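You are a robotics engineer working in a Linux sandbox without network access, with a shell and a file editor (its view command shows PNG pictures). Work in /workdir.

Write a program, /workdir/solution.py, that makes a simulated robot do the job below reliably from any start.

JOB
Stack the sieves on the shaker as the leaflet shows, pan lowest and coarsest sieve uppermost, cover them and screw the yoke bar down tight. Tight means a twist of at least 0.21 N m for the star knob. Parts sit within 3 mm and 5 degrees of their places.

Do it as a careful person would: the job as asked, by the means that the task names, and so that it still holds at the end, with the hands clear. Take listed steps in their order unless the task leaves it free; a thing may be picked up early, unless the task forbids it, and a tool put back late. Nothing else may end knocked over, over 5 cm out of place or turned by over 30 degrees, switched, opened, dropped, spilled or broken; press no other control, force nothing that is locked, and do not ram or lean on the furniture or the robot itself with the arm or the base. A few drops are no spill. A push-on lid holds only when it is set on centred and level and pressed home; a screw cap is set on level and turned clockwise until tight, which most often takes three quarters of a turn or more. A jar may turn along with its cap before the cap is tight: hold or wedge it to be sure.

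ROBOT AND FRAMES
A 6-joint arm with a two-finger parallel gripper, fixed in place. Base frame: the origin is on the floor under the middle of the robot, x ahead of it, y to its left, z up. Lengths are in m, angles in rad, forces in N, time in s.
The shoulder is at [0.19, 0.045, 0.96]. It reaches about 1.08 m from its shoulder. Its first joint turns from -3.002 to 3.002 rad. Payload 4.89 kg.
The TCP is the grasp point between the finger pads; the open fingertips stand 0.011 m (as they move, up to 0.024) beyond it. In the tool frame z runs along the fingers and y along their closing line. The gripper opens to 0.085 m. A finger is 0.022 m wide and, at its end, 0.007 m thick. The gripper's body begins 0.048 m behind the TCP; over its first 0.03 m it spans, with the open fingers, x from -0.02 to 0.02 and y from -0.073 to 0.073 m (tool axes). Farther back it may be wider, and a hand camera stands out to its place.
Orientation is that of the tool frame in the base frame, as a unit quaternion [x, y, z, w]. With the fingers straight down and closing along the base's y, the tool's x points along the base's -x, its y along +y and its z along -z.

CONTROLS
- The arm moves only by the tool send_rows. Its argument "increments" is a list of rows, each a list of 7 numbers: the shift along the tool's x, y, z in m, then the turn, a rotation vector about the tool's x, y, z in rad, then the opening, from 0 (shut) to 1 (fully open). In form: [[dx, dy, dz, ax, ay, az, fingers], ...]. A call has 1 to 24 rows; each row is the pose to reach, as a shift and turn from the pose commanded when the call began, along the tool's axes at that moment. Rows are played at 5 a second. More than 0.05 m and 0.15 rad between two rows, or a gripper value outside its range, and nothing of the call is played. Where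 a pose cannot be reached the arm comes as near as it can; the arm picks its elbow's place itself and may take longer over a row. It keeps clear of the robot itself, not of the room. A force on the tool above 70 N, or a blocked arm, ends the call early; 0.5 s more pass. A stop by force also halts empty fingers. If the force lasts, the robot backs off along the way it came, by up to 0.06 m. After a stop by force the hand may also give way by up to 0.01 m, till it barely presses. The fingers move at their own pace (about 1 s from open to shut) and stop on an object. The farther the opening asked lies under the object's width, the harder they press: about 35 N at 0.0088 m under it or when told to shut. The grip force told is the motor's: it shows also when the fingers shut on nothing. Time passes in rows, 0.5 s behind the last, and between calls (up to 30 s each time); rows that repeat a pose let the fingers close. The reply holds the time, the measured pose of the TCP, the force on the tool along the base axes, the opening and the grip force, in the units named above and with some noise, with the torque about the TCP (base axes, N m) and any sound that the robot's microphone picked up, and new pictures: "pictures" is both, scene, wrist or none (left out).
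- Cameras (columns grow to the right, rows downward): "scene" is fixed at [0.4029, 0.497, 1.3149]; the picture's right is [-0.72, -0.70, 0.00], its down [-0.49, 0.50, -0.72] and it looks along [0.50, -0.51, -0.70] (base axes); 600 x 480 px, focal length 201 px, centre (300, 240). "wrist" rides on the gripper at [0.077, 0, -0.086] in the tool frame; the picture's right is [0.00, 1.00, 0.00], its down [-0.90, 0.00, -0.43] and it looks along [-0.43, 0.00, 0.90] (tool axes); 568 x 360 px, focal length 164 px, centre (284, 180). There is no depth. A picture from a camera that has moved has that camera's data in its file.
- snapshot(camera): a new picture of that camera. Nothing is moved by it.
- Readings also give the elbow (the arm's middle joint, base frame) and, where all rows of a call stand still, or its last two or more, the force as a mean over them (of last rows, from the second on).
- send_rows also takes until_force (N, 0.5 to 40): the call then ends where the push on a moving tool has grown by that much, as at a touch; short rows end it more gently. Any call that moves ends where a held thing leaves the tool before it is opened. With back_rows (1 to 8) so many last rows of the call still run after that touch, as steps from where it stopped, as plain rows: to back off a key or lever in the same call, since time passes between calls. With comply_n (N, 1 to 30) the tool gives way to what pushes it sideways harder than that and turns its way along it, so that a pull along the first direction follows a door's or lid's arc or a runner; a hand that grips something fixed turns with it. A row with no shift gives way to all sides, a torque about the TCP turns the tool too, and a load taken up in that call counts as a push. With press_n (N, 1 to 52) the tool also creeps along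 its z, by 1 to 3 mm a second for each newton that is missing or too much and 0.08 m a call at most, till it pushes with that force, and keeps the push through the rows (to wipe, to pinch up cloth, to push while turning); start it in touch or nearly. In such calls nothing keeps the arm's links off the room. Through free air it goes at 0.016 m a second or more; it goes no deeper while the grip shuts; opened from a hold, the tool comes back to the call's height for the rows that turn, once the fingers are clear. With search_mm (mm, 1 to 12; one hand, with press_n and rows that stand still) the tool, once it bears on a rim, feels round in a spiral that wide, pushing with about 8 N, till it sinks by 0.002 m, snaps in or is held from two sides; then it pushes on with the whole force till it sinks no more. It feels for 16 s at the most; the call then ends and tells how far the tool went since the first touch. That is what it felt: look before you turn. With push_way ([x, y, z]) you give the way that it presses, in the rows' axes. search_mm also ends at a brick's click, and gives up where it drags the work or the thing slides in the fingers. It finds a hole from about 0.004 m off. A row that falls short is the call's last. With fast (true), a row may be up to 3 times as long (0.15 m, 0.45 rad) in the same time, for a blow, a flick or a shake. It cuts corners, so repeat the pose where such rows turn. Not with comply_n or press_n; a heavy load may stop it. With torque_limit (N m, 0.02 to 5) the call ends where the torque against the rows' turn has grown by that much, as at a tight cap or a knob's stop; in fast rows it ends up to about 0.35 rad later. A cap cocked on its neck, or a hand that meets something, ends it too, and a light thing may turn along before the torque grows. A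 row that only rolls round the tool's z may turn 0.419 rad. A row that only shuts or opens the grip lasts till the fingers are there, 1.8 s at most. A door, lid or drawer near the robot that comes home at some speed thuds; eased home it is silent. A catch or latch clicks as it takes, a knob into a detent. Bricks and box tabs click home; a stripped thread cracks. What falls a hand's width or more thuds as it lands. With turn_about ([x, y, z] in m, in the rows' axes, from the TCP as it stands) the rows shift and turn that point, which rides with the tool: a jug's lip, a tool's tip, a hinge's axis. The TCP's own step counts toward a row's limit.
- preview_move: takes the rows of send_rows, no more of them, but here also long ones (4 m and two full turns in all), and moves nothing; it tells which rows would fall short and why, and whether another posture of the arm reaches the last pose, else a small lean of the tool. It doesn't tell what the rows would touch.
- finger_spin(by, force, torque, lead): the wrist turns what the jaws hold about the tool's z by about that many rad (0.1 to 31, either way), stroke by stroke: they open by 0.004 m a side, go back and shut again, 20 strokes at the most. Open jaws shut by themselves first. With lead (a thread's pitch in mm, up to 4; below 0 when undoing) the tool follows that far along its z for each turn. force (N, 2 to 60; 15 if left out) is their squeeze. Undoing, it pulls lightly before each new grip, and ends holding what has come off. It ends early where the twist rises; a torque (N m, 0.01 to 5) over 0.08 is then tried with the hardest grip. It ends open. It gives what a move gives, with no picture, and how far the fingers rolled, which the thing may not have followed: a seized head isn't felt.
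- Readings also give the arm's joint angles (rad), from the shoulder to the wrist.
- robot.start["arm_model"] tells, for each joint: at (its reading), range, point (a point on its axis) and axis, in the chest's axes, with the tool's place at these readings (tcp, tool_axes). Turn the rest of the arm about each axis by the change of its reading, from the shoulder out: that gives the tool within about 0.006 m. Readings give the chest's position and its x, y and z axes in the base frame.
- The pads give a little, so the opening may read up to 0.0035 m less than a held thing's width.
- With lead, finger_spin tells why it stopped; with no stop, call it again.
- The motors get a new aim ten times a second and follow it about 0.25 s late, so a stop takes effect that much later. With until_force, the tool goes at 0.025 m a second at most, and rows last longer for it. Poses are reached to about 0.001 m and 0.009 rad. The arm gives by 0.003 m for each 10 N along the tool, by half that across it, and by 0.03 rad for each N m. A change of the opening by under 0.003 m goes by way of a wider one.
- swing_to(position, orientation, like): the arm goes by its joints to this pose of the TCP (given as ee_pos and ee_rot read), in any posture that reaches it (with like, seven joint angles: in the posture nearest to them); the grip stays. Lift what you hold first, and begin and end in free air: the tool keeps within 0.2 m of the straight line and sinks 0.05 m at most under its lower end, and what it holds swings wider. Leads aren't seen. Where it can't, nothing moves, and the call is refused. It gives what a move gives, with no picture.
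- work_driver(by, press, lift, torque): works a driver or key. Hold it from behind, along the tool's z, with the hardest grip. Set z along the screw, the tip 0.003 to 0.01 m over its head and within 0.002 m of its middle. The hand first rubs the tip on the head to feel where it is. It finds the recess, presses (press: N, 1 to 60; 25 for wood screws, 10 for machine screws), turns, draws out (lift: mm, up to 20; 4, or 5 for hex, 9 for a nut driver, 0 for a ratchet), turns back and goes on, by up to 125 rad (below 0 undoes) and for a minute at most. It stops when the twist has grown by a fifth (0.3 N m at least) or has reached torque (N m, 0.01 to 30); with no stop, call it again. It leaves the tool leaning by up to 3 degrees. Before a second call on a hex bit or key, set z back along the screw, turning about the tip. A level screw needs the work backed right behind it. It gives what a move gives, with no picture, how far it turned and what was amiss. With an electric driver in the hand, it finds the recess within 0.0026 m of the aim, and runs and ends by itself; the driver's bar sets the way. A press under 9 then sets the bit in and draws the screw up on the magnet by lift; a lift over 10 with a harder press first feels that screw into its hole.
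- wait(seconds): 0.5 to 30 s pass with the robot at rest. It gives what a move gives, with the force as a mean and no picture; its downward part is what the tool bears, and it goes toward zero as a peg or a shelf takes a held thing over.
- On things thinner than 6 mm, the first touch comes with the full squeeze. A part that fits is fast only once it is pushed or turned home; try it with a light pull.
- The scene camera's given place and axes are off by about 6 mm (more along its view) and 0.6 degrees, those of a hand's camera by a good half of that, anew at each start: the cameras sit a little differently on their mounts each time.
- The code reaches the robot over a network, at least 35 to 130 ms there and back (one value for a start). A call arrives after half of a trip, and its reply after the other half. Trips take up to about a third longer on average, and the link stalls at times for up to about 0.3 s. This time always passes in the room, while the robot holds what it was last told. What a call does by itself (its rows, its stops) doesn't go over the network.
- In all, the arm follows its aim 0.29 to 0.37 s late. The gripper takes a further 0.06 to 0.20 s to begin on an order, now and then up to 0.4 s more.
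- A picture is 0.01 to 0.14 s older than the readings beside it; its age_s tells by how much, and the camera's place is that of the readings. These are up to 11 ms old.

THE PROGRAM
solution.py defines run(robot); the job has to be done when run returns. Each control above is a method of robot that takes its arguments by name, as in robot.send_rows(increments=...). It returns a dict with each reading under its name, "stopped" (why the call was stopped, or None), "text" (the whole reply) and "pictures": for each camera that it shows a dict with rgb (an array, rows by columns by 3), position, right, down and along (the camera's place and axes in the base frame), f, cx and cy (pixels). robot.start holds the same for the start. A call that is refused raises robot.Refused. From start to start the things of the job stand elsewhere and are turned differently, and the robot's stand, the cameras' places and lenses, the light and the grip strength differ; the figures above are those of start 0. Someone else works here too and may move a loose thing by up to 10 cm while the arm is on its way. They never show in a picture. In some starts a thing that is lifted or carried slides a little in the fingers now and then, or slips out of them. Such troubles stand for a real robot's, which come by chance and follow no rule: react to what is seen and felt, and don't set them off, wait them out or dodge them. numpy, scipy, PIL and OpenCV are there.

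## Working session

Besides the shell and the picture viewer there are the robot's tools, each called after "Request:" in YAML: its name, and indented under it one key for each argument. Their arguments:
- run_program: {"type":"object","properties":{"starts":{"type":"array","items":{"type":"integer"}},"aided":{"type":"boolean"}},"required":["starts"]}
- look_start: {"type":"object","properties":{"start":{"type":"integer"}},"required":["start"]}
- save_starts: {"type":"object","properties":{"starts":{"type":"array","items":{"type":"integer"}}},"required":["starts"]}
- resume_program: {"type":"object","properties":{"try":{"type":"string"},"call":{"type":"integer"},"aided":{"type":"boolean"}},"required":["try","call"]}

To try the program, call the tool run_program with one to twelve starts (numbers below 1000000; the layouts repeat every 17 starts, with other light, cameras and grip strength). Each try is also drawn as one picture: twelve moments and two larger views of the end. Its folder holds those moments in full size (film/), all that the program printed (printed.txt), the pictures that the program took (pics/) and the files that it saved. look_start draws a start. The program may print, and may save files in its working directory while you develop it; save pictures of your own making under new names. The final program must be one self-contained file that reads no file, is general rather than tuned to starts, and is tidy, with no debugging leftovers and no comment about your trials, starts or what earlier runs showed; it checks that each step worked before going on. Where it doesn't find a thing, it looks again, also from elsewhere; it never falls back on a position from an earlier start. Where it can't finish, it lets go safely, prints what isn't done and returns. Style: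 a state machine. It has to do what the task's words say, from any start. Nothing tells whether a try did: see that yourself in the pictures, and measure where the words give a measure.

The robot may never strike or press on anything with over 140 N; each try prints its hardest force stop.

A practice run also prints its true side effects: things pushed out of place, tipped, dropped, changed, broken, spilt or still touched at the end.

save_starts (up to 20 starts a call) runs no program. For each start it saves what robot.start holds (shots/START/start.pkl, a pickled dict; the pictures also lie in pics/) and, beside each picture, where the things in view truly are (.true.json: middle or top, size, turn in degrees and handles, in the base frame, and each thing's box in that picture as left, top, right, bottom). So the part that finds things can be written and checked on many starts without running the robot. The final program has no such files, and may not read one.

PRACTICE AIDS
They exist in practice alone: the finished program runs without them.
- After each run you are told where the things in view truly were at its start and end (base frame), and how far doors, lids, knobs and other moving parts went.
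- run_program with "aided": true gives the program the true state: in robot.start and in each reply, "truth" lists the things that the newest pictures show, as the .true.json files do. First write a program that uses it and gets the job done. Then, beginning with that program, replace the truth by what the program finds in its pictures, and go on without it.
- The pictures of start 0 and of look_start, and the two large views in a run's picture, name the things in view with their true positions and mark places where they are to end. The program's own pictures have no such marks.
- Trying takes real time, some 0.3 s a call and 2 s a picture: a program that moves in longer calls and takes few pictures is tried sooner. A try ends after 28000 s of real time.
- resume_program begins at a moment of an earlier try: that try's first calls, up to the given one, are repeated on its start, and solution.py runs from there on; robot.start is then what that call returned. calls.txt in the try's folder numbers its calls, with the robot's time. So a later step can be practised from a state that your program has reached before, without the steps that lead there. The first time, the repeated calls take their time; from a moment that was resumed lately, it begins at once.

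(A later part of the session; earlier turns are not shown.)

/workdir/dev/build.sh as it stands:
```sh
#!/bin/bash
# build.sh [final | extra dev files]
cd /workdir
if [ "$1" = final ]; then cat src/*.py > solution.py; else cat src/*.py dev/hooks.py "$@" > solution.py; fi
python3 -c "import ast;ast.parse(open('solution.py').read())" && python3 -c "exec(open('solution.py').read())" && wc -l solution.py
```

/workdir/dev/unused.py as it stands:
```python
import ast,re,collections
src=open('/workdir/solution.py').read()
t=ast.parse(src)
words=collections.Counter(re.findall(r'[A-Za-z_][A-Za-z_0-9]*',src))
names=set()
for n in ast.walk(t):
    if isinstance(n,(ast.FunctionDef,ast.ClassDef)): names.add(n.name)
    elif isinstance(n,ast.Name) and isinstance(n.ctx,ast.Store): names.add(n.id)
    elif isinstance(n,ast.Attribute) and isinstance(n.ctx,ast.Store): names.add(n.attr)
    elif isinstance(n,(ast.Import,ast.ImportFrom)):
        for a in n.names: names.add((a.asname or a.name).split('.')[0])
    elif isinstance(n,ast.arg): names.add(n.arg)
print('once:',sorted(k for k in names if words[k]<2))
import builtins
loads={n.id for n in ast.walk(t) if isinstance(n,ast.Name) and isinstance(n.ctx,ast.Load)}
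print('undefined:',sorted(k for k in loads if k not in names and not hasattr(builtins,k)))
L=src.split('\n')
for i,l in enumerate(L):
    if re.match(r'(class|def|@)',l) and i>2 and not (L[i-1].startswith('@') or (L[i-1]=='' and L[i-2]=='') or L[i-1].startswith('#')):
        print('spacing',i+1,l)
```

Request:
run_program:
  starts: [44,45,46,47,48,49,50,51]
  aided: true

```text
start 44: the program ran to its end; ended at 499 s after 227 calls; force stops 0; side effects: none; picture: runs/043_start44/film.png
truly, at the start (base frame, m): catch pan middle [1.045, -0.116, 0.757], turned -109.0 degrees; dust sieve middle [0.675, 0.534, 0.757], turned -56.0 degrees; sand sieve middle [0.585, 0.064, 0.757], turned 9.0 degrees; grit sieve middle [0.457, 0.409, 0.757], turned -139.0 degrees; gravel sieve middle [0.768, -0.031, 0.757], turned 70.0 degrees; sieve cover middle [0.503, 0.259, 0.755], turned 91.0 degrees; yoke bar middle [0.943, 0.062, 0.748], turned 147.0 degrees; star knob middle [0.712, 0.368, 0.749], turned -21.0 degrees; star knob middle [0.537, 0.492, 0.749], turned 18.0 degrees
truly, at the end (base frame, m): catch pan middle [1.045, -0.116, 0.757], turned -109.0 degrees; dust sieve middle [0.675, 0.534, 0.757], turned -56.0 degrees; sand sieve middle [0.585, 0.064, 0.757], turned 9.0 degrees; grit sieve middle [0.457, 0.409, 0.757], turned -139.0 degrees; gravel sieve middle [0.768, -0.031, 0.757], turned 70.0 degrees; sieve cover middle [0.503, 0.259, 0.755], turned 91.0 degrees; yoke bar middle [0.943, 0.062, 0.748], turned 147.0 degrees; star knob middle [0.613, 0.274, 0.749], turned -60.0 degrees; star knob middle [0.537, 0.492, 0.749], turned 18.0 degrees; leaflet middle [0.939, 0.371, 0.873], turned -53.0 degrees
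OK corner -1 [-0.24, 0.05] 180 3
OK corner -1 [-0.17, 0.1] 180 3
OK corner -1 [-0.12, 0.16] 0 2
OK side -1 [-0.12, -0.06] 0 1

start 45: the program ran to its end; ended at 1401 s after 562 calls; force stops 0; side effects: shaker nut on the floor; picture: runs/043_start45/film.png
truly, at the start (base frame, m): catch pan middle [0.896, -0.215, 0.757], turned 89.0 degrees; dust sieve middle [0.586, 0.403, 0.757], turned 17.0 degrees; sand sieve middle [0.891, 0.147, 0.757], turned 24.0 degrees; grit sieve middle [0.371, 0.403, 0.757], turned -130.0 degrees; gravel sieve middle [0.59, 0.015, 0.757], turned -147.0 degrees; sieve cover middle [0.478, 0.297, 0.755], turned -120.0 degrees; yoke bar middle [0.866, -0.071, 0.748], turned -155.0 degrees; star knob middle [0.79, 0.291, 0.749], turned -160.0 degrees; star knob middle [0.487, 0.533, 0.749], turned -166.0 degrees
truly, at the end (base frame, m): catch pan middle [0.896, -0.215, 0.757], turned 89.0 degrees; dust sieve middle [0.586, 0.403, 0.757], turned 17.0 degrees; sand sieve middle [0.891, 0.147, 0.757], turned 24.0 degrees; grit sieve middle [0.371, 0.403, 0.757], turned -130.0 degrees; gravel sieve middle [0.59, 0.015, 0.757], turned -147.0 degrees; sieve cover middle [0.478, 0.297, 0.755], turned -120.0 degrees; yoke bar middle [0.866, -0.071, 0.748], turned -155.0 degrees; star knob middle [0.486, 0.19, 0.749], turned 125.0 degrees
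OK side 1 [0.17, 0.01] 90 2
star knob: there is no room to take hold of it
OK corner 1 [-0.38, 0.12] 0 4
OK side -1 [-0.35, -0.13] 180 4
star knob: the fingers did not get hold of it
OK side -1 [-0.17, -0.01] 0 5

start 46: the program ran to its end; ended at 1302 s after 526 calls; force stops 0; side effects: none; picture: runs/043_start46/film.png
truly, at the start (base frame, m): catch pan middle [0.849, -0.282, 0.757], turned -156.0 degrees; dust sieve middle [0.572, -0.019, 0.757], turned -74.0 degrees; sand sieve middle [0.872, -0.046, 0.757], turned -75.0 degrees; grit sieve middle [0.435, 0.402, 0.757], turned -30.0 degrees; gravel sieve middle [0.741, -0.154, 0.757], turned 133.0 degrees; sieve cover middle [0.413, 0.2, 0.755], turned 145.0 degrees; yoke bar middle [0.944, -0.176, 0.748], turned 174.0 degrees; star knob middle [0.499, 0.325, 0.749], turned 10.0 degrees; star knob middle [0.642, 0.303, 0.749], turned -175.0 degrees
truly, at the end (base frame, m): catch pan middle [0.849, -0.282, 0.757], turned -156.0 degrees; dust sieve middle [0.572, -0.019, 0.757], turned -74.0 degrees; sand sieve middle [0.872, -0.046, 0.757], turned -75.0 degrees; grit sieve middle [0.435, 0.402, 0.757], turned -30.0 degrees; gravel sieve middle [0.741, -0.154, 0.757], turned 133.0 degrees; sieve cover middle [0.413, 0.2, 0.755], turned 145.0 degrees; yoke bar middle [0.944, -0.176, 0.748], turned 174.0 degrees; star knob middle [0.543, 0.373, 0.749], turned 135.0 degrees; star knob middle [0.883, 0.603, 0.756], turned 90.0 degrees
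OK corner -1 [-0.22, 0.12] 90 2
OK corner -1 [-0.28, 0.03] 0 6
star knob: the hand met something
OK corner -1 [-0.09, 0.19] 90 7
OK side -1 [-0.33, 0.08] 180 3

start 47: the program ran to its end; ended at 1750 s after 671 calls; force stops 0; side effects: none; picture: runs/043_start47/film.png
truly, at the start (base frame, m): catch pan middle [0.76, -0.105, 0.757], turned 115.0 degrees; dust sieve middle [0.399, 0.374, 0.757], turned -161.0 degrees; sand sieve middle [0.624, -0.038, 0.757], turned 98.0 degrees; grit sieve middle [0.472, 0.535, 0.757], turned -35.0 degrees; gravel sieve middle [0.484, 0.007, 0.757], turned 165.0 degrees; sieve cover middle [0.266, 0.315, 0.755], turned 112.0 degrees; yoke bar middle [0.825, 0.043, 0.748], turned -32.0 degrees; star knob middle [0.27, 0.519, 0.749], turned 141.0 degrees; star knob middle [0.312, 0.468, 0.749], turned 125.0 degrees
truly, at the end (base frame, m): catch pan middle [0.76, -0.105, 0.757], turned 115.0 degrees; dust sieve middle [0.399, 0.374, 0.757], turned -161.0 degrees; sand sieve middle [0.624, -0.038, 0.757], turned 98.0 degrees; grit sieve middle [0.472, 0.535, 0.757], turned -35.0 degrees; gravel sieve middle [0.484, 0.007, 0.757], turned 165.0 degrees; sieve cover middle [0.266, 0.315, 0.756], turned 112.0 degrees; yoke bar middle [0.825, 0.043, 0.748], turned -32.0 degrees; star knob middle [0.414, 0.38, 0.759], turned 97.0 degrees; star knob middle [0.319, 0.309, 0.756], turned 131.0 degrees; leaflet middle [0.779, 0.408, 0.873], turned -54.0 degrees
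OK side -1 [-0.18, -0.04] 0 1
OK corner -1 [-0.43, 0.06] 0 4
star knob: there is no room to take hold of it
star knob: the fingers did not get hold of it
OK side -1 [-0.31, -0.04] 0 8
star knob: there is no room to take hold of it
star knob: there is no room to take hold of it
star knob: there is no room to take hold of it
star knob: there is no room to take hold of it
star knob: there is no room to take hold of it
FAILED ['corner', -1]

start 48: the program ran to its end; ended at 877 s after 355 calls; force stops 0; side effects: none; picture: runs/043_start48/film.png
truly, at the start (base frame, m): catch pan middle [0.773, -0.239, 0.757], turned -147.0 degrees; dust sieve middle [0.29, 0.252, 0.757], turned 3.0 degrees; sand sieve middle [0.821, 0.024, 0.757], turned 140.0 degrees; grit sieve middle [0.492, -0.006, 0.757], turned -149.0 degrees; gravel sieve middle [0.976, -0.24, 0.757], turned -99.0 degrees; sieve cover middle [0.618, -0.128, 0.755], turned 17.0 degrees; yoke bar middle [0.893, -0.112, 0.748], turned -144.0 degrees; star knob middle [0.534, 0.213, 0.749], turned 96.0 degrees; star knob middle [0.401, 0.297, 0.749], turned 123.0 degrees
truly, at the end (base frame, m): catch pan middle [0.773, -0.239, 0.757], turned -147.0 degrees; dust sieve middle [0.29, 0.252, 0.757], turned 3.0 degrees; sand sieve middle [0.821, 0.024, 0.757], turned 140.0 degrees; grit sieve middle [0.492, -0.006, 0.757], turned -149.0 degrees; gravel sieve middle [0.976, -0.24, 0.757], turned -99.0 degrees; sieve cover middle [0.618, -0.128, 0.755], turned 17.0 degrees; yoke bar middle [0.893, -0.112, 0.748], turned -144.0 degrees; star knob middle [0.422, 0.309, 0.749], turned 124.0 degrees
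OK side -1 [-0.24, -0.06] 180 3
OK corner -1 [-0.26, 0.19] 0 1
OK side -1 [-0.32, -0.12] 90 5
OK corner -1 [-0.33, -0.0] 0 4

start 49: the program ran to its end; ended at 1405 s after 549 calls; force stops 0; side effects: shaker nut on the floor; picture: runs/043_start49/film.png
truly, at the start (base frame, m): catch pan middle [0.808, 0.075, 0.757], turned 65.0 degrees; dust sieve middle [0.412, 0.308, 0.757], turned -147.0 degrees; sand sieve middle [0.493, 0.042, 0.757], turned 82.0 degrees; grit sieve middle [0.486, 0.544, 0.757], turned -173.0 degrees; gravel sieve middle [0.665, -0.078, 0.757], turned -138.0 degrees; sieve cover middle [0.346, 0.143, 0.755], turned -12.0 degrees; yoke bar middle [0.864, -0.032, 0.748], turned -117.0 degrees; star knob middle [0.4, 0.425, 0.749], turned 174.0 degrees; star knob middle [0.652, 0.333, 0.749], turned -77.0 degrees
truly, at the end (base frame, m): catch pan middle [0.808, 0.075, 0.757], turned 65.0 degrees; dust sieve middle [0.411, 0.307, 0.757], turned -147.0 degrees; sand sieve middle [0.493, 0.042, 0.757], turned 82.0 degrees; grit sieve middle [0.486, 0.544, 0.757], turned -173.0 degrees; gravel sieve middle [0.665, -0.078, 0.757], turned -138.0 degrees; sieve cover middle [0.346, 0.143, 0.755], turned -12.0 degrees; yoke bar middle [0.864, -0.032, 0.748], turned -117.0 degrees; star knob middle [0.418, 0.285, 0.766], turned 15.0 degrees
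OK side -1 [-0.27, 0.06] 180 3
OK side -1 [-0.26, 0.07] 180 3
star knob: there is no room to take hold of it
FAILED ['side', -1]

start 50: the program ran to its end; ended at 749 s after 302 calls; force stops 0; side effects: shaker nut is still touched; picture: runs/043_start50/film.png
truly, at the start (base frame, m): catch pan middle [0.393, -0.583, 0.757], turned 178.0 degrees; dust sieve middle [0.535, -0.072, 0.757], turned -90.0 degrees; sand sieve middle [0.661, -0.493, 0.757], turned 29.0 degrees; grit sieve middle [0.425, 0.12, 0.757], turned -114.0 degrees; gravel sieve middle [0.367, -0.417, 0.757], turned -22.0 degrees; sieve cover middle [0.389, -0.234, 0.755], turned 131.0 degrees; yoke bar middle [0.506, -0.595, 0.748], turned -70.0 degrees; star knob middle [0.686, 0.014, 0.749], turned -122.0 degrees; star knob middle [0.692, -0.275, 0.749], turned 81.0 degrees
truly, at the end (base frame, m): catch pan middle [0.393, -0.583, 0.757], turned 178.0 degrees; dust sieve middle [0.535, -0.069, 0.757], turned -91.0 degrees; sand sieve middle [0.661, -0.493, 0.757], turned 29.0 degrees; grit sieve middle [0.425, 0.12, 0.757], turned -114.0 degrees; gravel sieve middle [0.367, -0.417, 0.757], turned -22.0 degrees; sieve cover middle [0.389, -0.234, 0.755], turned 131.0 degrees; yoke bar middle [0.506, -0.595, 0.748], turned -70.0 degrees; star knob middle [0.686, 0.014, 0.749], turned -122.0 degrees; star knob middle [0.572, -0.163, 1.032], turned 109.0 degrees; leaflet middle [0.867, -0.399, 0.873], turned -89.0 degrees
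OK corner -1 [-0.17, 0.08] 180 3
star knob: the fingers did not get hold of it
OK side -1 [-0.15, -0.19] 0 4
star knob: it does not get to the bench
star knob: it does not get to the bench
star knob: it does not get to the bench
star knob: it does not get to the bench
star knob: it does not get to the bench
star knob: it does not get to the bench
star knob: it does not get to the bench
Cannot go on: it does not get to the bench
FAILED ['corner', -1, [-0.13, 0.02], 172]

start 51: the program ran to its end; ended at 1160 s after 479 calls; force stops 0; side effects: none; picture: runs/043_start51/film.png
truly, at the start (base frame, m): catch pan middle [1.007, -0.261, 0.757], turned -133.0 degrees; dust sieve middle [0.507, 0.256, 0.757], turned -138.0 degrees; sand sieve middle [0.621, -0.176, 0.757], turned -120.0 degrees; grit sieve middle [0.572, 0.361, 0.757], turned -166.0 degrees; gravel sieve middle [0.869, -0.379, 0.757], turned -61.0 degrees; sieve cover middle [0.539, -0.06, 0.755], turned -42.0 degrees; yoke bar middle [0.796, -0.15, 0.748], turned 73.0 degrees; star knob middle [0.471, 0.165, 0.749], turned -11.0 degrees; star knob middle [0.357, 0.161, 0.749], turned 127.0 degrees; leaflet middle [0.887, 0.128, 0.873], turned -45.0 degrees
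truly, at the end (base frame, m): catch pan middle [1.007, -0.261, 0.757], turned -133.0 degrees; dust sieve middle [0.507, 0.257, 0.757], turned -138.0 degrees; sand sieve middle [0.62, -0.177, 0.757], turned -119.0 degrees; grit sieve middle [0.572, 0.361, 0.757], turned -166.0 degrees; gravel sieve middle [0.869, -0.379, 0.757], turned -61.0 degrees; sieve cover middle [0.539, -0.06, 0.755], turned -42.0 degrees; yoke bar middle [0.796, -0.15, 0.748], turned 73.0 degrees; star knob middle [0.868, -0.193, 0.749], turned -111.0 degrees; star knob middle [0.357, 0.161, 0.749], turned 127.0 degrees; leaflet middle [0.893, 0.134, 0.873], turned -45.0 degrees
OK side -1 [-0.24, -0.01] 180 3
star knob: the hand met something
star knob: the hand met something
OK corner -1 [0.08, 0.1] 0 6
OK corner 1 [0.13, 0.09] 0 2
star knob: the way to it is blocked
OK side 1 [0.1, -0.12] 150 6
```

```bash
cd /workdir; n=$(grep -n "does not get" runs/043_start50/dev_log.txt | head -1 | cut -d: -f1); sed -n "$((n-7)),$((n+6))p" runs/043_start50/dev_log.txt | cut -c1-230; echo; grep -B5 -A1 "met something\|is blocked" runs/043_start51/dev_log.txt | cut -c1-250; echo; grep -h -B3 "no room" runs/043_start4[579]/dev_log.txt | grep locate | cut -c1-220; for s in 45 49; do grep -n "PRACTICE DROP" runs/043_start$s/dev_log.txt | tr '\n' ';'; done
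```

```text
 270 t= 645.6 == examine star knob
 282 t= 675.4     locate from [0.4828 -0.2274 0.8030] score -0.539 middle [0.4696 -0.2483 0.8247] axis [-0.9929 -0.1174 -0.0203] truth sieve cover d=[0.0806 -0.0143 0.0762] tilt 0
 294 t= 708.4     locate from [0.5758 -0.1644 0.7490] score 0.614 middle [0.5722 -0.1752 0.7544] axis [-0.0000 -0.1395 -0.9902] truth star knob d=[0.0012 -0.0012 0.0034] tilt 171
 294 t= 708.4     cpu 4.731
 294 t= 708.4 == approach star knob
 295 t= 714.4 == grasp star knob
 301 t= 724.4 == set_down star knob
 301 t= 724.4 PRINT star knob: it does not get to the bench
 301 t= 724.4     cpu 2.915
 301 t= 724.4 == set_down star knob
 301 t= 724.4 PRINT star knob: it does not get to the bench
 301 t= 724.4     cpu 2.851
 301 t= 724.4 == set_down star knob
 301 t= 724.4 PRINT star knob: it does not get to the bench

 193 t= 466.7 == choose star knob
 193 t= 466.7 == approach star knob
 198 t= 495.7     fit 2 q 1.000 [0.7984 0.0436 0.7400] moved(tool) [-0.0007 -0.0002 -0.0003] rot [0.0, 0.0, 0.0] truth star knob d=[0.0004 -0.0004 0.0000] tilt 0
 198 t= 495.7 == grasp star knob
 200 t= 499.3     send_rows {'until_force': 6.0} stopped: stopped in row 7: touch sound: None [0.8078 0.0487 0.7863] 0.052 [-0.5, -1.7, 1.8] [0.18, -0.16, -0.03] 
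 201 t= 500.4 PRINT star knob: the hand met something
 201 t= 500.4 == search star knob
--
 223 t= 539.9 == choose star knob
 223 t= 539.9 == approach star knob
 228 t= 565.5     fit 2 q 0.967 [0.7986 0.0434 0.7400] moved(tool) [-0.0007 -0.0004 -0.0003] rot [0.0, 0.0, 0.0] truth star knob d=[0.0006 -0.0006 0.0000] tilt 0
 228 t= 565.5 == grasp star knob
 230 t= 569.2     send_rows {'until_force': 6.0} stopped: stopped in row 7: touch sound: None [0.8081 0.0480 0.7824] 0.052 [-1.4, -0.6, 0.6] [0.03, -0.05, 0.05] 
 231 t= 570.3 PRINT star knob: the hand met something
 231 t= 570.3 == search star knob
--
 363 t= 864.0 == choose star knob
 363 t= 864.0 == examine star knob
 376 t= 912.2     locate from [0.6637 -0.1226 0.7490] score 0.461 middle [0.6619 -0.1226 0.7526] axis [0.2187 0.4087 -0.8861] truth star knob d=[0.0009 0.0014 0.0036] tilt 180
 376 t= 912.2     cpu 2.404
 376 t= 912.2 == approach star knob
 376 t= 912.2 PRINT star knob: the way to it is blocked
 376 t= 912.2 == search star knob

 471 t=1209.8     locate from [0.3170 0.3110 0.7490] score 0.443 middle [0.3197 0.3101 0.7535] axis [0.8049 0.5716 0.1597] truth star knob d=[0.0007 0.0011 -0.0025] tilt 90
 516 t=1330.8     locate from [0.3210 0.3090 0.7490] score 0.428 middle [0.3195 0.3096 0.7546] axis [0.8059 0.5853 0.0890] truth star knob d=[0.0005 0.0006 -0.0014] tilt 90
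 549 t=1422.0     locate from [0.3210 0.3090 0.7490] score 0.408 middle [0.3196 0.3090 0.7540] axis [0.7539 0.6438 0.1313] truth star knob d=[0.0006 -0.0000 -0.0020] tilt 90
 582 t=1511.9     locate from [0.3190 0.3090 0.7490] score 0.421 middle [0.3201 0.3092 0.7542] axis [0.8083 0.5769 0.1174] truth star knob d=[0.0011 0.0002 -0.0018] tilt 90
 615 t=1602.8     locate from [0.3210 0.3090 0.7490] score 0.407 middle [0.3198 0.3090 0.7544] axis [0.7985 0.5842 0.1455] truth star knob d=[0.0008 -0.0000 -0.0016] tilt 90
23:  56 t= 135.9 PRACTICE DROP side;41:  94 t= 219.9 PRACTICE DROP corner;73: 242 t= 612.4 PRACTICE DROP side;108: 353 t= 884.7 PRACTICE DROP side;23:  57 t= 145.7 PRACTICE DROP side;69: 153 t= 353.3 PRACTICE DROP side;
```

```bash
cd /workdir && dev/build.sh final && python3 dev/unused.py; awk 'length>120' solution.py | head; wc -l solution.py; diff <(cat keep/src_038/*) <(cat src/*) | head -300
```

```text
2034 solution.py
once: ['adjust', 'approach', 'carry', 'choose', 'examine', 'finish', 'give_up', 'inspect', 'search', 'seat', 'set_down', 'survey', 'tighten']
undefined: []
2034 solution.py
36a37
> TIPPING_ANGLE = np.radians(43)
666c667
<     return Leaflet(leaflet.foot + shifts[np.argmax(clearness)] * across, leaflet.yaw, LEAFLET_WIDTH / 2 + 0.015)
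---
>     return Leaflet(leaflet.foot + shifts[np.argmax(clearness)] * across, leaflet.yaw, LEAFLET_WIDTH / 2 + 0.007)
730a732,734
> EDGEWISE_YOKE = Shape(
>     0.008, 0.024, np.array([0.0, 0.0, 0.0395]), 0.016, 0.026, 0.0,
>     Outline.of(rectangle((0.156, 0.016), 0.024, (30, 10))), length=0.156)
772a777,783
>     def fallen_flat(self):
>         """Take a yoke that was let go leaning on its edge to lie flat; other parts stay as they are."""
>         if self.shape is EDGEWISE_YOKE:
>             self.shape = YOKE
>             self.stand_under(self.middle, self.axes)
>         return self
> 
853a865,883
>     def edgewise_score(self):
>         """The yoke on its narrow side shows no holes, only a plain strip with an edge all round it."""
>         rgb, known = self.at(EDGEWISE_YOKE.height)
>         steps = [np.diff(np.log(brightness(rgb) + 0.1), axis=axis, prepend=0) for axis in (1, 0)]
>         known = cv2.erode(known.astype(np.uint8), np.ones((3, 3), np.uint8))
>         best, yaws = np.zeros(known.shape), np.zeros(known.shape)
>         for yaw in np.radians(np.arange(0, 180, 2)):
>             along, across = self.grid.kernel_axes(0.085, yaw)
>             long_edges, ends = (np.clip(np.abs(steps[0] * x + steps[1] * y) / 0.06, 0.0, 1.0) * known
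>                                 for x, y, _ in (unit(yaw + np.pi / 2), unit(yaw)))
>             strip = np.abs(along) < 0.075
>             sides = np.minimum(*(mean_under(long_edges, strip & (np.abs(across - side) < 0.002))
>                                  for side in (0.008, -0.008)))
>             tips = mean_under(ends, (np.abs(np.abs(along) - 0.078) < 0.002) & (np.abs(across) < 0.007))
>             score = (sides - mean_under(long_edges + ends, strip & (np.abs(across) < 0.004))) * (0.6 + 0.4 * tips)
>             yaws[score > best] = yaw
>             best = np.maximum(best, score)
>         return best, yaws
> 
865c895
<                        YOKE: self.yoke_score}[shape]()
---
>                        YOKE: self.yoke_score, EDGEWISE_YOKE: self.edgewise_score}[shape]()
1192,1193c1222,1236
< def set_down_axes(held_axes):
<     """Tool axes that stand a held part upright, or else lay it on its side, as far as the hand can pitch."""
---
> def by_the_ends(held_axes):
>     """Whether a part lies with its axis along the closing line."""
>     return abs(held_axes[1, 2]) > 0.9
> 
> 
> def set_down_axes(shape, held_axes):
>     """Tool axes that stand a held part upright, or else lay it on its side, as far as the hand can pitch.
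> 
>     A yoke that is held edgewise is leant so far that it falls flat when it is let go, and a knob that is held by
>     its ends stays on its rim.
>     """
>     if shape is EDGEWISE_YOKE:
>         return rotation([TIPPING_ANGLE, 0.0, 0.0]) @ held_axes.T
>     if by_the_ends(held_axes):
>         return hand_down(0.0)
1215,1219c1258,1266
<     """Tool poses that pinch the head of a toppled knob; the further they can right it, the less they cost."""
<     head, floor = knob.place + knob.axes[:, 2] * KNOB_HEAD_Z, lowest_point(KNOB, knob.pose)
<     tip = fingertip_depth(KNOB.width)
<     for yaw, pitch in itertools.product(np.radians(np.arange(0, 360, 10)), np.linspace(LEAST_PITCH, MOST_PITCH, 7)):
<         closing = knob.axes @ unit(yaw)
---
>     """Tool poses that pinch a toppled knob; the further they can right it, the less they cost.
> 
>     It is taken across its head, or else by its ends, which only serves to fetch it out into the open.
>     """
>     floor, axis = lowest_point(KNOB, knob.pose), knob.axes[:, 2]
>     pinches = [(knob.axes @ unit(yaw), knob.place + axis * KNOB_HEAD_Z, KNOB.width)
>                for yaw in np.radians(np.arange(0, 360, 10))]
>     pinches += [(side * axis, knob.middle, KNOB.height) for side in (1, -1)]
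>     for (closing, middle, width), pitch in itertools.product(pinches, np.linspace(LEAST_PITCH, MOST_PITCH, 7)):
1224,1228c1271,1278
<         place = head - axes @ [-0.0055 * np.sign(pitch) * (head[2] - floor < 0.008), 0.0, tip - 0.004]
<         lowest = place[2] + tip * axes[2, 2] - 0.011 * abs(axes[2, 0])
<         held = axes.T @ knob.axes
<         tilt_left = np.arccos(np.clip((set_down_axes(held) @ held)[2, 2], -1.0, 1.0))
<         yield (place + UP * max(floor + 0.0015 - lowest, 0.0), axes), 4 * tilt_left + abs(pitch) + 5 * abs(closing[2])
---
>         held, tip = axes.T @ knob.axes, fingertip_depth(width)
>         tilt_left = np.arccos(np.clip((set_down_axes(KNOB, held) @ held)[2, 2], -1.0, 1.0))
>         cost = 4 * tilt_left + abs(pitch) + 5 * abs(closing[2]) + 2 * by_the_ends(held)
>         best_aside = -0.0055 * np.sign(pitch) * (middle[2] - floor < 0.008)
>         for aside in (best_aside, 0.007, -0.007):
>             place = middle - axes @ [aside, 0.0, tip - 0.004]
>             lowest = place[2] + tip * axes[2, 2] - 0.011 * abs(axes[2, 0])
>             yield (place + UP * max(floor + 0.0015 - lowest, 0.0), axes), cost + 300 * abs(aside - best_aside)
1309c1359
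<         turned = [rotation(UP * yaw) @ set_down_axes(grip[1]) for yaw in np.radians(np.arange(0, 360, 20))]
---
>         turned = [rotation(UP * yaw) @ set_down_axes(shape, grip[1]) for yaw in np.radians(np.arange(0, 360, 20))]
1324c1374
<                 if without_part.grasp_pose(Part(shape, *compose(tool, grip)), GOOD_HOLD):
---
>                 if without_part.grasp_pose(Part(shape, *compose(tool, grip)).fallen_flat(), GOOD_HOLD):
1340a1391,1396
>     def vantage(self, place, height, count):
>         """The place itself, or else the nearest one beside it that has room for a ring of views at a height."""
>         spots = [place] + [place + distance * unit(angle) for distance in (0.03, 0.055, 0.08)
>                            for angle in np.radians(np.arange(0, 360, 30))]
>         return next((spot for spot in spots if self.view_room(spot, height, count).max() > 0.012), place)
> 
1353c1409,1410
<             return []
---
>             return [bar.middle for bar in Mosaic(views, grid, self.solids()).find(EDGEWISE_YOKE, 3, 0.2)
>                     if self.on_bench(bar.place)]
1581,1582c1638,1639
<     def standing_near(self, views, place):
<         """The nearest part of the present kind that stands on the bench and is not another known one, or None."""
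---
>     def standing_near(self, views, place, shape):
>         """The nearest part of a shape that stands on the bench and is not another known one, or None."""
1584c1641
<         candidates = Mosaic(views, self.grid_round(place), self.site.solids()).find(self.step.shape, 4, 0.15)
---
>         candidates = Mosaic(views, self.grid_round(place), self.site.solids()).find(shape, 4, 0.15)
1594c1651
<         found = self.standing_near(views, part.place)
---
>         found = self.standing_near(views, part.place, part.shape)
1605c1662,1663
<         views = self.look_round(place, 0.055 + 1.2 * shape.radius, 3)
---
>         height = 0.055 + 1.2 * shape.radius
>         views = self.look_round(self.site.vantage(place, height, 3) if shape is KNOB else place, height, 3)
1608c1666
<         if shape is not KNOB and (part := self.standing_near(views, place)):
---
>         if shape is not KNOB and (part := self.standing_near(views, place, shape)):
1611c1669
<             part = locate_bar(views, place, self.site.shaker.axes)
---
>             part = self.standing_near(views, place, EDGEWISE_YOKE) or locate_bar(views, place, self.site.shaker.axes)
1620c1678,1679
<         return abs(self.arm.opening - self.part.shape.width) < 0.003
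---
>         shape = self.part.shape
>         return abs(self.arm.opening - (shape.height if by_the_ends(self.grip[1]) else shape.width)) < 0.003
1638c1697,1698
<         """Open the fingers and draw them up clear of the part."""
---
>         """Open the fingers and draw them clear of the part: upwards, or lengthwise if it leans on one of them."""
>         arm, shape = self.arm, self.part.shape
1640,1641c1700,1701
<         self.arm.set_opening(self.part.shape.approach_width)
<         self.arm.shift(UP * HOVER, rest=2)
---
>         arm.set_opening(shape.approach_width)
>         arm.shift(HOVER * (-arm.aim_axes[:, 2] if shape is EDGEWISE_YOKE else UP), rest=2)
1838c1898,1899
<         view = self.look()
---
>         view, tool = self.look(), (arm.place, arm.axes)
>         self.grip = compose(inverse(tool), part.pose)
1847d1907
<         self.grip, self.grip_quality = compose(inverse((arm.place, arm.axes)), part.pose), part.score
1849c1909
<             self.grip = between_pads(shape, self.grip)
---
>             self.grip, self.grip_quality = between_pads(shape, compose(inverse(tool), part.pose)), part.score
1858c1918
<         return State.CARRY if standing else State.SET_DOWN
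---
>         return State.CARRY if standing and shape is not EDGEWISE_YOKE else State.SET_DOWN
1879c1939
<         if part.tilt > 0.3:
---
>         if part.fallen_flat().tilt > 0.3:
```

```bash
cd /workdir && cat src/70_job.py
```

```text
class State(Enum):
    SURVEY = auto()
    ADJUST = auto()
    CHOOSE = auto()
    SEARCH = auto()
    EXAMINE = auto()
    APPROACH = auto()
    GRASP = auto()
    SET_DOWN = auto()
    CARRY = auto()
    SEAT = auto()
    SCREW = auto()
    INSPECT = auto()
    TIGHTEN = auto()
    GIVE_UP = auto()
    FINISH = auto()


class Stuck(Exception):
    """The job cannot go on."""


@dataclass
class Step:
    """A part to be fitted: the height of its foot when seated, and how far it sinks after it could first touch."""
    name: str
    shape: Shape
    seat_z: float
    sink: float
    side: int = 0
    setbacks: int = 0
    examined: list = field(default_factory=list)

    def times_examined(self, place):
        """How often the part has been looked for in vain near a place."""
        return sum(np.linalg.norm(place - other) < 0.02 for other in self.examined)


def leaflet_steps():
    steps = [Step(name, SIEVE, PLATE_Z + i * SIEVE_PITCH, SKIRT) for i, name in enumerate(SIEVE_NAMES)]
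    steps.append(Step("cover", COVER, PLATE_Z + 5 * SIEVE_PITCH, SKIRT))
    yoke_z = steps[-1].seat_z + COVER.height
    steps.append(Step("yoke bar", YOKE, yoke_z, ROD_TOP - yoke_z))
    return steps + [Step("star knob", KNOB, ROD_TOP - 0.004, 0.004, side) for side in (1, -1)]


class Job:
    """The state machine. Each state has the method of its name, which returns the next state."""

    MAX_SETBACKS = 18

    def __init__(self, robot):
        self.robot = robot
        self.arm = Arm(robot)
        self.camera = Camera()
        self.steps = leaflet_steps()
        self.site = None
        self.suspects = []
        self.part = None
        self.grip = None
        self.grip_quality = 0.0

    def run(self, state=State.SURVEY):
        while state is not None:
            try:
                state = getattr(self, state.name.lower())()
            except Exception as trouble:
                print(f"Cannot go on: {trouble}")
                state = {State.GIVE_UP: State.FINISH, State.FINISH: None}.get(state, State.GIVE_UP)

    @property
    def step(self):
        return self.steps[0]

    def setback(self, trouble, state):
        """Note that the present step has gone wrong, and go on with the given state if it may be tried again."""
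        print(f"{self.step.name}: {trouble}")
        self.step.setbacks += 1
        if self.step.setbacks > self.MAX_SETBACKS:
            raise Stuck(trouble)
        return state

    # Moving and looking.

    def travel(self, goal):
        """Go to a tool pose by a clear way, with whatever is held; False if there is none or the arm was stopped."""
        arm = self.arm
        spheres = hand_spheres(max(arm.opening, arm.fingers * FULL_OPENING))
        if self.grip is not None:
            spheres = np.vstack([spheres, part_spheres(self.part.shape, self.grip)])
        way = self.site.route(arm.pose, goal, spheres, self.grip is not None, [self.part])
        if way is None:
            return False
        arrived = arm.follow(*way)
        self.heed_contact()
        return arrived

    def heed_contact(self):
        """Whether a link of the arm has met something; if so, the links are kept farther off from now on."""
        blocked = "blocked" in (self.arm.stopped or "")
        if blocked:
            self.site.link_radius = min(self.site.link_radius + 0.01, 0.08)
        return blocked

    def rise(self):
        arm = self.arm
        if arm.place[2] < TRAVEL_Z - 0.005:
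            axes = hand_down(yaw_and_lean(arm.axes)[0])
            place = arm.kinematics.within_reach(at_height(arm.place, TRAVEL_Z), axes)
            if not (self.site and self.travel((place, axes))):
                arm.move(arm.kinematics.within_reach(at_height(arm.place, TRAVEL_Z), arm.axes))

    def look(self):
        return View(self.arm.picture(), self.camera, self.arm.place, self.arm.axes, self.arm.opening)

    def look_from_above(self, place, yaw, pitch=0.0):
        """A view from over everything on the bench."""
        axes = hand_down(yaw) @ rotation([0.0, pitch, 0.0])
        self.arm.move(self.arm.kinematics.within_reach(place, axes), axes, rest=2)
        return self.look()

    def look_along_bench(self, shaker, back=-0.10, turn=0.0):
        yaw = shaker.front + turn
        return [self.look_from_above(shaker.point(across, back, TRAVEL_Z) - 0.077 * unit(yaw), yaw)
                for across in (0.4, 0.2, -0.2, -0.4)]

    def look_round_shaker(self, shaker, turn=0.0):
        over = at_height(shaker.centre, TRAVEL_Z)
        middle = self.arm.kinematics.middle_yaw(over, hand_down(0.0)) + turn
        return [self.look_from_above(over - 0.04 * unit(middle + yaw), middle + yaw, pitch)
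                for yaw, pitch in np.radians([(150, 0), (90, -15), (30, 15), (-30, -20), (-90, 15), (-150, 0)])]

    def look_round(self, place, height, count):
        """Close views of a place from evenly spread sides, with the open hand over it."""
        self.arm.fingers, views = 1.0, []
        for pose in self.site.viewpoints(place, height, count):
            if self.travel(pose):
                self.arm.rest()
                views.append(self.look())
        return views

    # Finding parts.

    def missing(self):
        """Whether fewer parts of the present kind are known than are still needed."""
        shape = self.step.shape
        return sum(part.shape is shape for part in self.site.loose) < sum(step.shape is shape for step in self.steps)

    def take_stock(self, views):
        """Replace the list of loose parts by those that the views show standing on the bench."""
        site = self.site
        grid = Grid(site.shaker.centre, 0.64, 0.002)
        perched = [part.middle for part in site.loose if part.place[2] > PLATE_Z]
        mosaic = Mosaic(views, grid, site.solids())
        wanted = [step.shape for step in self.steps]
        covers = mosaic.find(COVER, wanted.count(COVER), 0.45)
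        sieves = [sieve for sieve in mosaic.find(SIEVE, 8, 0.2)
                  if all(np.linalg.norm(sieve.place - cover.place) > 0.06 for cover in covers)]
        names = [step.name for step in self.steps if step.shape is SIEVE]
        likeness = [sieve_likeness(views, sieve.pose)[len(SIEVE_NAMES) - len(names):] + sieve.score for sieve in sieves]
        site.loose = covers + mosaic.find(YOKE, wanted.count(YOKE), 0.55) + mosaic.find(KNOB, wanted.count(KNOB), 0.5)
        for i, j in zip(*linear_sum_assignment(np.reshape(likeness, (len(sieves), len(names))), maximize=True)):
            sieves[i].name = names[j]
            site.loose.append(sieves[i])
        suspects = site.unexplained(views, grid, self.step.shape) + perched if self.missing() else []
        self.suspects = sorted(suspects, key=self.step.times_examined)[:3]

    def grid_round(self, place):
        """A raster over the places that a part of the present kind may have been moved to."""
        shape = self.step.shape
        return Grid(place, 0.14 + shape.length / 2 + shape.radius, 0.0015)

    def standing_near(self, views, place, shape):
        """The nearest part of a shape that stands on the bench and is not another known one, or None."""
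        others = [other for other in self.site.loose if other is not self.part]
        candidates = Mosaic(views, self.grid_round(place), self.site.solids()).find(shape, 4, 0.15)
        for found in sorted(candidates, key=lambda found: np.linalg.norm(found.place - place)):
            if all(np.linalg.norm(found.place - other.place) > 0.015 for other in others):
                if fit_level(views, found).score > 0.55 and right_way_up(views, found):
                    return found
        return None

    def look_closely(self):
        """Find the present part standing near where it was last seen; else note where it may be."""
        part, views = self.part, [self.look()]
        found = self.standing_near(views, part.place, part.shape)
        if found:
            part.place, part.axes = found.pose
        else:
            self.site.loose.remove(part)
            self.suspects = self.site.unexplained(views, self.grid_round(part.place), part.shape)[:2]
        return found is not None

    def locate(self, place):
        """Find a part of the present kind that stands or lies in any attitude near a place; None if there is none."""
        shape = self.step.shape
        height = 0.055 + 1.2 * shape.radius
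        views = self.look_round(self.site.vantage(place, height, 3) if shape is KNOB else place, height, 3)
        if not views:
            return None
        if shape is not KNOB and (part := self.standing_near(views, place, shape)):
            return part
        if shape is YOKE:
            part = self.standing_near(views, place, EDGEWISE_YOKE) or locate_bar(views, place, self.site.shaker.axes)
        else:
            finder = Finder(views, self.site.solids(place[2]), meshed=self.step.name in BAND_COLOURS)
            part = come_to_rest(finder.locate(shape, place))
        return part if part.score > 0.4 else None

    # The part in the hand.

    def still_held(self):
        shape = self.part.shape
        return abs(self.arm.opening - (shape.height if by_the_ends(self.grip[1]) else shape.width)) < 0.003

    def held_pose(self):
        return compose((self.arm.place, self.arm.axes), self.grip)

    def check_grip(self):
        """See how the part lies in the hand now; False if it cannot be made out."""
        view, shape = self.look(), self.part.shape
        pose, quality = fit_in_hand(view, shape, self.held_pose(), pivoting=False)
        if quality < 0.75 * self.grip_quality:
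            pose, quality = max((pose, quality), fit_in_hand(view, shape, self.held_pose(), pivoting=True),
                                key=lambda fit: fit[1])
        if quality < 0.6 * self.grip_quality:
            return False
        self.grip = between_pads(shape, compose(inverse((self.arm.place, self.arm.axes)), pose))
        return True

    def let_go(self):
        """Open the fingers and draw them clear of the part: upwards, or lengthwise if it leans on one of them."""
        arm, shape = self.arm, self.part.shape
        self.grip = None
        arm.set_opening(shape.approach_width)
        arm.shift(HOVER * (-arm.aim_axes[:, 2] if shape is EDGEWISE_YOKE else UP), rest=2)

    def lost(self):
        """After a part has left the hand: it is to be looked for where it fell, which may be its own place."""
        place, axes = self.held_pose()
        self.part.stand_under(place, axes)
        self.grip = None
        self.arm.rest(1.0)
        self.arm.shift(UP * 0.03)
        over_shaker = self.site.shaker.covers(place)
        return self.setback("it slipped out of the fingers", State.INSPECT if over_shaker else State.APPROACH)

    def put_on_bench(self):
        """Bring the held part down on a free place until it bears; False if it does not get there.

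        Where it bears well above the bench, something lies there, and up to two other places are tried.
        """
        arm, taken = self.arm, []
        while tool := self.site.set_down_pose(self.part, self.grip, arm.axes, taken):
            height = np.clip(arm.aim[2] - tool[0][2], TURNING_HEIGHT, CARRY_HEIGHT)
            if not self.travel(raised(tool, height)):
                return False
            arm.feel(-UP * (height + 0.01), 3.0, 0.0025)
            if self.heed_contact() or not self.still_held():
                return False
            if arm.place[2] < tool[0][2] + 0.01 or len(taken) == 2:
                return True
            taken.append(self.held_pose()[0])
            arm.move(*raised(tool, CARRY_HEIGHT), step=0.02)
            if not self.still_held():
                return False
        return False

    # Fitting the part.

    def seat_place(self):
        """Where the foot of the present part is to go."""
        return self.site.shaker.rod(self.step.side, self.step.seat_z)

    def plan_seat(self, near=None):
        """The tool pose that seats the part as it lies in the hand; None if it lies too badly.

        The hand is turned as near as can be to the given axes, or else so that it can come in low from the front.
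        """
        site, shape, axis = self.site, self.part.shape, self.grip[1][:, 2]
        if axis[2] > -np.cos(MOST_PIVOT) or abs(axis[1]) > 0.04:
            return None
        yaws = (0.0, np.pi) if shape.length else np.radians(np.arange(0, 360, 5))
        poses = [compose((self.seat_place(), rotation(UP * (site.shaker.yaw + yaw))), inverse(self.grip))
                 for yaw in yaws]
        if near is None:
            costs = 3.0 * (site.entry_room([raised(pose, self.step.sink + SEAT_HOVER) for pose in poses]) < 0.015)
        else:
            costs = [turning_cost(axes, near) for _, axes in poses]
        return best_of(site.ranked(poses, costs, shape.approach_width, [self.part, *site.fitted]))

    def push_home(self):
        """Lower the part until it bears, and let it find its way in; True if it has gone in."""
        arm, step = self.arm, self.step
        arm.feel(-UP * (step.sink + 0.012), 2.5, 0.0012 if step.sink < 0.02 else 0.002)
        for attempt in range(6):
            if not self.still_held() or (arm.press(4.0) < 0.0007 and attempt > 0):
                break
        if not self.still_held():
            return False
        if step.shape is KNOB:
            return self.held_pose()[0][2] < ROD_TOP + 0.002 and self.caught_on_rod()
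        return self.held_pose()[0][2] < step.seat_z + 0.0025

    def caught_on_rod(self):
        """Whether the held knob resists a light push to either side."""
        arm = self.arm
        arm.shift(UP * 0.0006)
        middle, closing = arm.aim, arm.aim_axes[:, 1]
        caught = all(arm.feel(middle + side * 0.0025 * closing - arm.aim, 5.0, 0.0005) for side in (1, -1))
        if caught:
            arm.move(middle)
            arm.press(4.0, rows=8)
        return caught

    def run_down(self):
        """Turn the knob between the fingers until it is tight; False if it never gets tight."""
        for _ in range(4):
            self.arm.spin(by=20.0, force=15.0, torque=TWIST, lead=THREAD_PITCH)
            if self.arm.stopped:
                return "twist" in self.arm.stopped
        return False

    # The states.

    def survey(self):
        """Find the shaker, calibrate the camera on the scene, and find the leaflet and the parts."""
        base = self.arm.kinematics.base
        for side, turn in ((0.0, 0.0), (0.3, 0.15), (-0.3, -0.15), (0.0, 0.25)):
            overview = self.look_from_above(at_height(base + [0.46, side, 0.0], BENCH_Z + 0.46), np.pi + side)
            shaker = spot_shaker(overview, base)
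            if shaker is None:
                continue
            views = [overview, *self.look_along_bench(shaker, turn=turn), *self.look_round_shaker(shaker, turn)]
            self.camera.grey = bench_grey(views, shaker)
            for view in views:
                view.refresh()
            matches = match_features(views)
            shaker, quality = calibrate(views, matches, shaker)
            leaflet = find_leaflet(matches, shaker) if matches else None
            if quality > 0.35 and leaflet:
                self.site = Site(self.arm.kinematics, shaker, trim_leaflet(views, leaflet))
                self.take_stock(views)
                return State.ADJUST
        raise Stuck("the shaker and its leaflet were not found")

    def adjust(self):
        """Correct the camera's place on its mount by close views of a sieve from two opposite sides.

        A sieve that does not show where it is expected may have been moved; the bench is then looked over anew.
        """
        site = self.site
        sieves = sorted((part for part in site.loose if part.shape is SIEVE), key=lambda sieve: (
            -site.view_room(sieve.place, 0.068, 2).max(), abs(self.arm.kinematics.radius(sieve.place) - 0.65)))
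        for sieve in sieves[:3]:
            views = self.look_round(sieve.place, 0.068, 2)
            if len(views) == 2 and correct_mount(views, sieve):
                return State.CHOOSE if sieve is sieves[0] else State.SEARCH
        return State.SEARCH

    def choose(self):
        """Pick out the part for the next step."""
        self.part = None
        if not self.steps:
            return State.TIGHTEN
        step = self.step
        parts = [part for part in self.site.loose if part.shape is step.shape and part.name in ("", step.name)]
        if self.suspects and not (parts and len(step.examined) > 3):
            return State.EXAMINE
        if not parts:
            return self.setback("not seen", State.SEARCH)
        self.part = max(parts, key=lambda part: self.site.shaker.axes[:, 0] @ part.place * step.side)
        return State.APPROACH

    def search(self):
        """Look over the bench anew, each time from other places."""
        self.part = None
        self.rise()
        self.arm.set_opening(FULL_OPENING)
        shaker, count = self.site.shaker, self.step.setbacks
        views = self.look_along_bench(shaker, (-0.12, 0.02, -0.2)[count % 3], (0.5, -0.5)[count % 2])
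        self.take_stock(views + self.look_round_shaker(shaker)[::2])
        return State.CHOOSE

    def examine(self):
        """Look from three sides at the places where the part may lie toppled."""
        site = self.site
        self.part = None
        while self.suspects:
            place = self.suspects.pop(0)
            part = self.locate(place)
            if part and all(other.distance(part.middle) > 0.005 for other in site.loose + site.fitted):
                part.name = self.step.name if part.shape is SIEVE else ""
                site.loose = [other for other in site.loose if not part.name or other.name != part.name] + [part]
                self.part, self.suspects = part, []
                return State.APPROACH
            self.step.examined.append(place)
        return self.setback("it is not where it was", State.SEARCH)

    def approach(self):
        """Hover over the part and look at it, until it is found where the hand expects it."""
        part = self.part
        for _ in range(4):
            grasp, expected = self.site.grasp_pose(part), part.place
            if grasp is None:
                return self.setback("there is no room to take hold of it", State.SEARCH)
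            self.arm.fingers = part.shape.approach_width / FULL_OPENING
            if not self.travel(backed(grasp, HOVER)):
                return self.setback("the way to it is blocked", State.SEARCH)
            if not part.standing:
                return State.GRASP
            self.arm.rest()
            if not self.look_closely():
                return self.setback("it is not seen standing there", State.EXAMINE)
            if np.linalg.norm(part.place - expected) < 0.012:
                return State.GRASP
        return self.setback("it is not seen at one place", State.SEARCH)

    def grasp(self):
        """Take hold of the part, see how it lies in the hand, and lift it."""
        arm, part, shape, standing = self.arm, self.part, self.part.shape, self.part.standing
        grasp = self.site.grasp_pose(part, near=arm.axes)
        if grasp is None or not arm.move(*backed(grasp, 0.035)):
            self.heed_contact()
            return self.setback("the hand cannot get over it", State.SEARCH)
        if arm.feel(grasp[0] - arm.aim, 6.0, 0.004):
            self.heed_contact()
            if standing or np.linalg.norm(arm.place - grasp[0]) > 0.005:
                arm.move(*backed(grasp, HOVER))
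                return self.retake("the hand met something")
            arm.shift(UP * 0.0015)
        arm.set_opening(0.0)
        view, tool = self.look(), (arm.place, arm.axes)
        self.grip = compose(inverse(tool), part.pose)
        if not self.still_held() or (standing and fit_level([view], part).score < 0.4):
            self.let_go()
            return self.retake("the fingers did not get hold of it")
        if shape is SIEVE and standing:
            likeness = sieve_likeness([view], part.pose)
            if likeness.max() > 0.4 and SIEVE_NAMES[np.argmax(likeness)] != part.name:
                self.let_go()
                return self.setback("this is another sieve", State.SEARCH)
        if standing:
            self.grip, self.grip_quality = between_pads(shape, compose(inverse(tool), part.pose)), part.score
        elif arm.feel(UP * 0.015, 10.0, 0.003) and self.still_held():
            self.let_go()
            return self.retake("it is caught")
        may_roll = shape is KNOB and not standing and self.site.distance(part.middle, [part]) > 0.06
        lifted = grasp[0] + UP * (TURNING_HEIGHT if may_roll else CARRY_HEIGHT)
        arm.move(arm.kinematics.within_reach(lifted, arm.aim_axes), step=0.02)
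        if not self.still_held():
            return self.lost()
        return State.CARRY if standing and shape is not EDGEWISE_YOKE else State.SET_DOWN

    def retake(self, trouble):
        """Look at the part and its surroundings again before the next try at it."""
        if self.part.standing:
            return self.setback(trouble, State.SEARCH)
        self.doubt()
        return self.setback(trouble, State.EXAMINE)

    def doubt(self):
        """Take the present part off the list, and note its place as one to be examined."""
        self.site.loose.remove(self.part)
        self.suspects = [self.part.middle]

    def set_down(self):
        """Put the part on the bench, as upright as the grip allows, to take it again with a better grip."""
        part = self.part
        if not self.put_on_bench():
            return self.setback("it does not get to the bench", State.SET_DOWN) if self.still_held() else self.lost()
        part.place, part.axes = self.held_pose()
        self.let_go()
        if part.fallen_flat().tilt > 0.3:
            self.doubt()
            return self.setback("it is not upright yet", State.EXAMINE)
        part.stand_under(*part.pose)
        return State.APPROACH

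    def carry(self):
        """Bring the part over its place."""
        tool = self.plan_seat()
        if tool is None:
            return self.setback("the hand leans too much to fit it", State.SET_DOWN)
        arrived = self.travel(raised(tool, self.step.sink + SEAT_HOVER))
        if not self.still_held():
            return self.lost()
        return State.SEAT if arrived else self.setback("the way to the shaker is blocked", State.SET_DOWN)

    def seat(self):
        """Put the part in its place; where it lands on an edge, lift it and try close by."""
        arm, step = self.arm, self.step
        nudges = [np.zeros(3)] * 2 + [step.shape.funnel * unit(a) for a in np.radians([0, 180, 90, 270])]
        for nudge in nudges:
            tool = self.plan_seat(arm.axes) if self.check_grip() else None
            if tool is None:
                return self.setback("it lies badly in the fingers", State.SET_DOWN)
            arm.move(tool[0] + tool[1] @ nudge + UP * (step.sink + 0.005), tool[1])
            if self.still_held() and self.push_home():
                if step.shape is KNOB:
                    return State.SCREW
                self.let_go()
                return State.INSPECT
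            if self.still_held():
                arm.move(at_height(arm.aim, tool[0][2] + step.sink + 0.010), step=0.01)
            if not self.still_held():
                return self.lost()
        return self.setback("it does not go into its place", State.SET_DOWN)

    def screw(self):
        """Start the knob on its thread, take it at the proper height and run it down its rod."""
        arm, depth = self.arm, self.grip[0][2]
        self.grip = None
        arm.spin(by=5.0, force=15.0, lead=THREAD_PITCH)
        arm.shift(UP * (SPIN_HEIGHT - depth))
        tight = self.run_down()
        self.let_go()
        return State.INSPECT if tight else self.setback("it did not get tight", State.SEARCH)

    def inspect(self):
        """See that the part sits where it belongs."""
        part, site, place = self.part, self.site, self.seat_place()
        if part.shape is KNOB:
            place[2] = site.fitted[6].place[2] + YOKE.height

        def sits(views):
            part.place, part.axes = place, site.shaker.axes
            return views and fit_level(views, part, 0.004).score > 0.45 and np.linalg.norm(part.place - place) < 0.003

        if not sits([self.look()]) and not sits(self.look_round(place, 0.09, 3)):
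            self.doubt()
            return self.setback("it does not sit in its place", State.EXAMINE)
        site.loose.remove(part)
        site.fitted.append(part)
        self.steps.pop(0)
        return State.CHOOSE

    def tighten(self):
        """Try the first knob again, which the second may have eased."""
        arm = self.arm
        self.part = self.site.fitted[-2]
        grasp = self.site.grasp_pose(self.part, GOOD_HOLD)
        if grasp is None or not self.travel(raised(grasp, HOVER)):
            raise Stuck("the first star knob cannot be reached")
        tight = not arm.feel(at_height(grasp[0], self.part.place[2] + SPIN_HEIGHT) - arm.aim, 6.0, 0.004)
        tight = tight and self.run_down()
        self.let_go()
        if not tight:
            raise Stuck("the first star knob does not get tight")
        return State.FINISH

    def give_up(self):
        """Tell what is not done, and put down what is held."""
        print("Not done:", ", ".join(f"fit the {step.name}" for step in self.steps) or "the last try of the knobs")
        if self.grip is not None:
            if self.still_held() and not self.put_on_bench() and self.still_held():
                self.arm.feel(at_height(self.arm.aim, BENCH_Z) - self.arm.aim, 4.0, 0.004)
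            self.let_go()
        return State.FINISH

    def finish(self):
        """Take the hand clear."""
        self.part = self.grip = None
        self.rise()
        return None


def run(robot):
    Job(robot).run()
```

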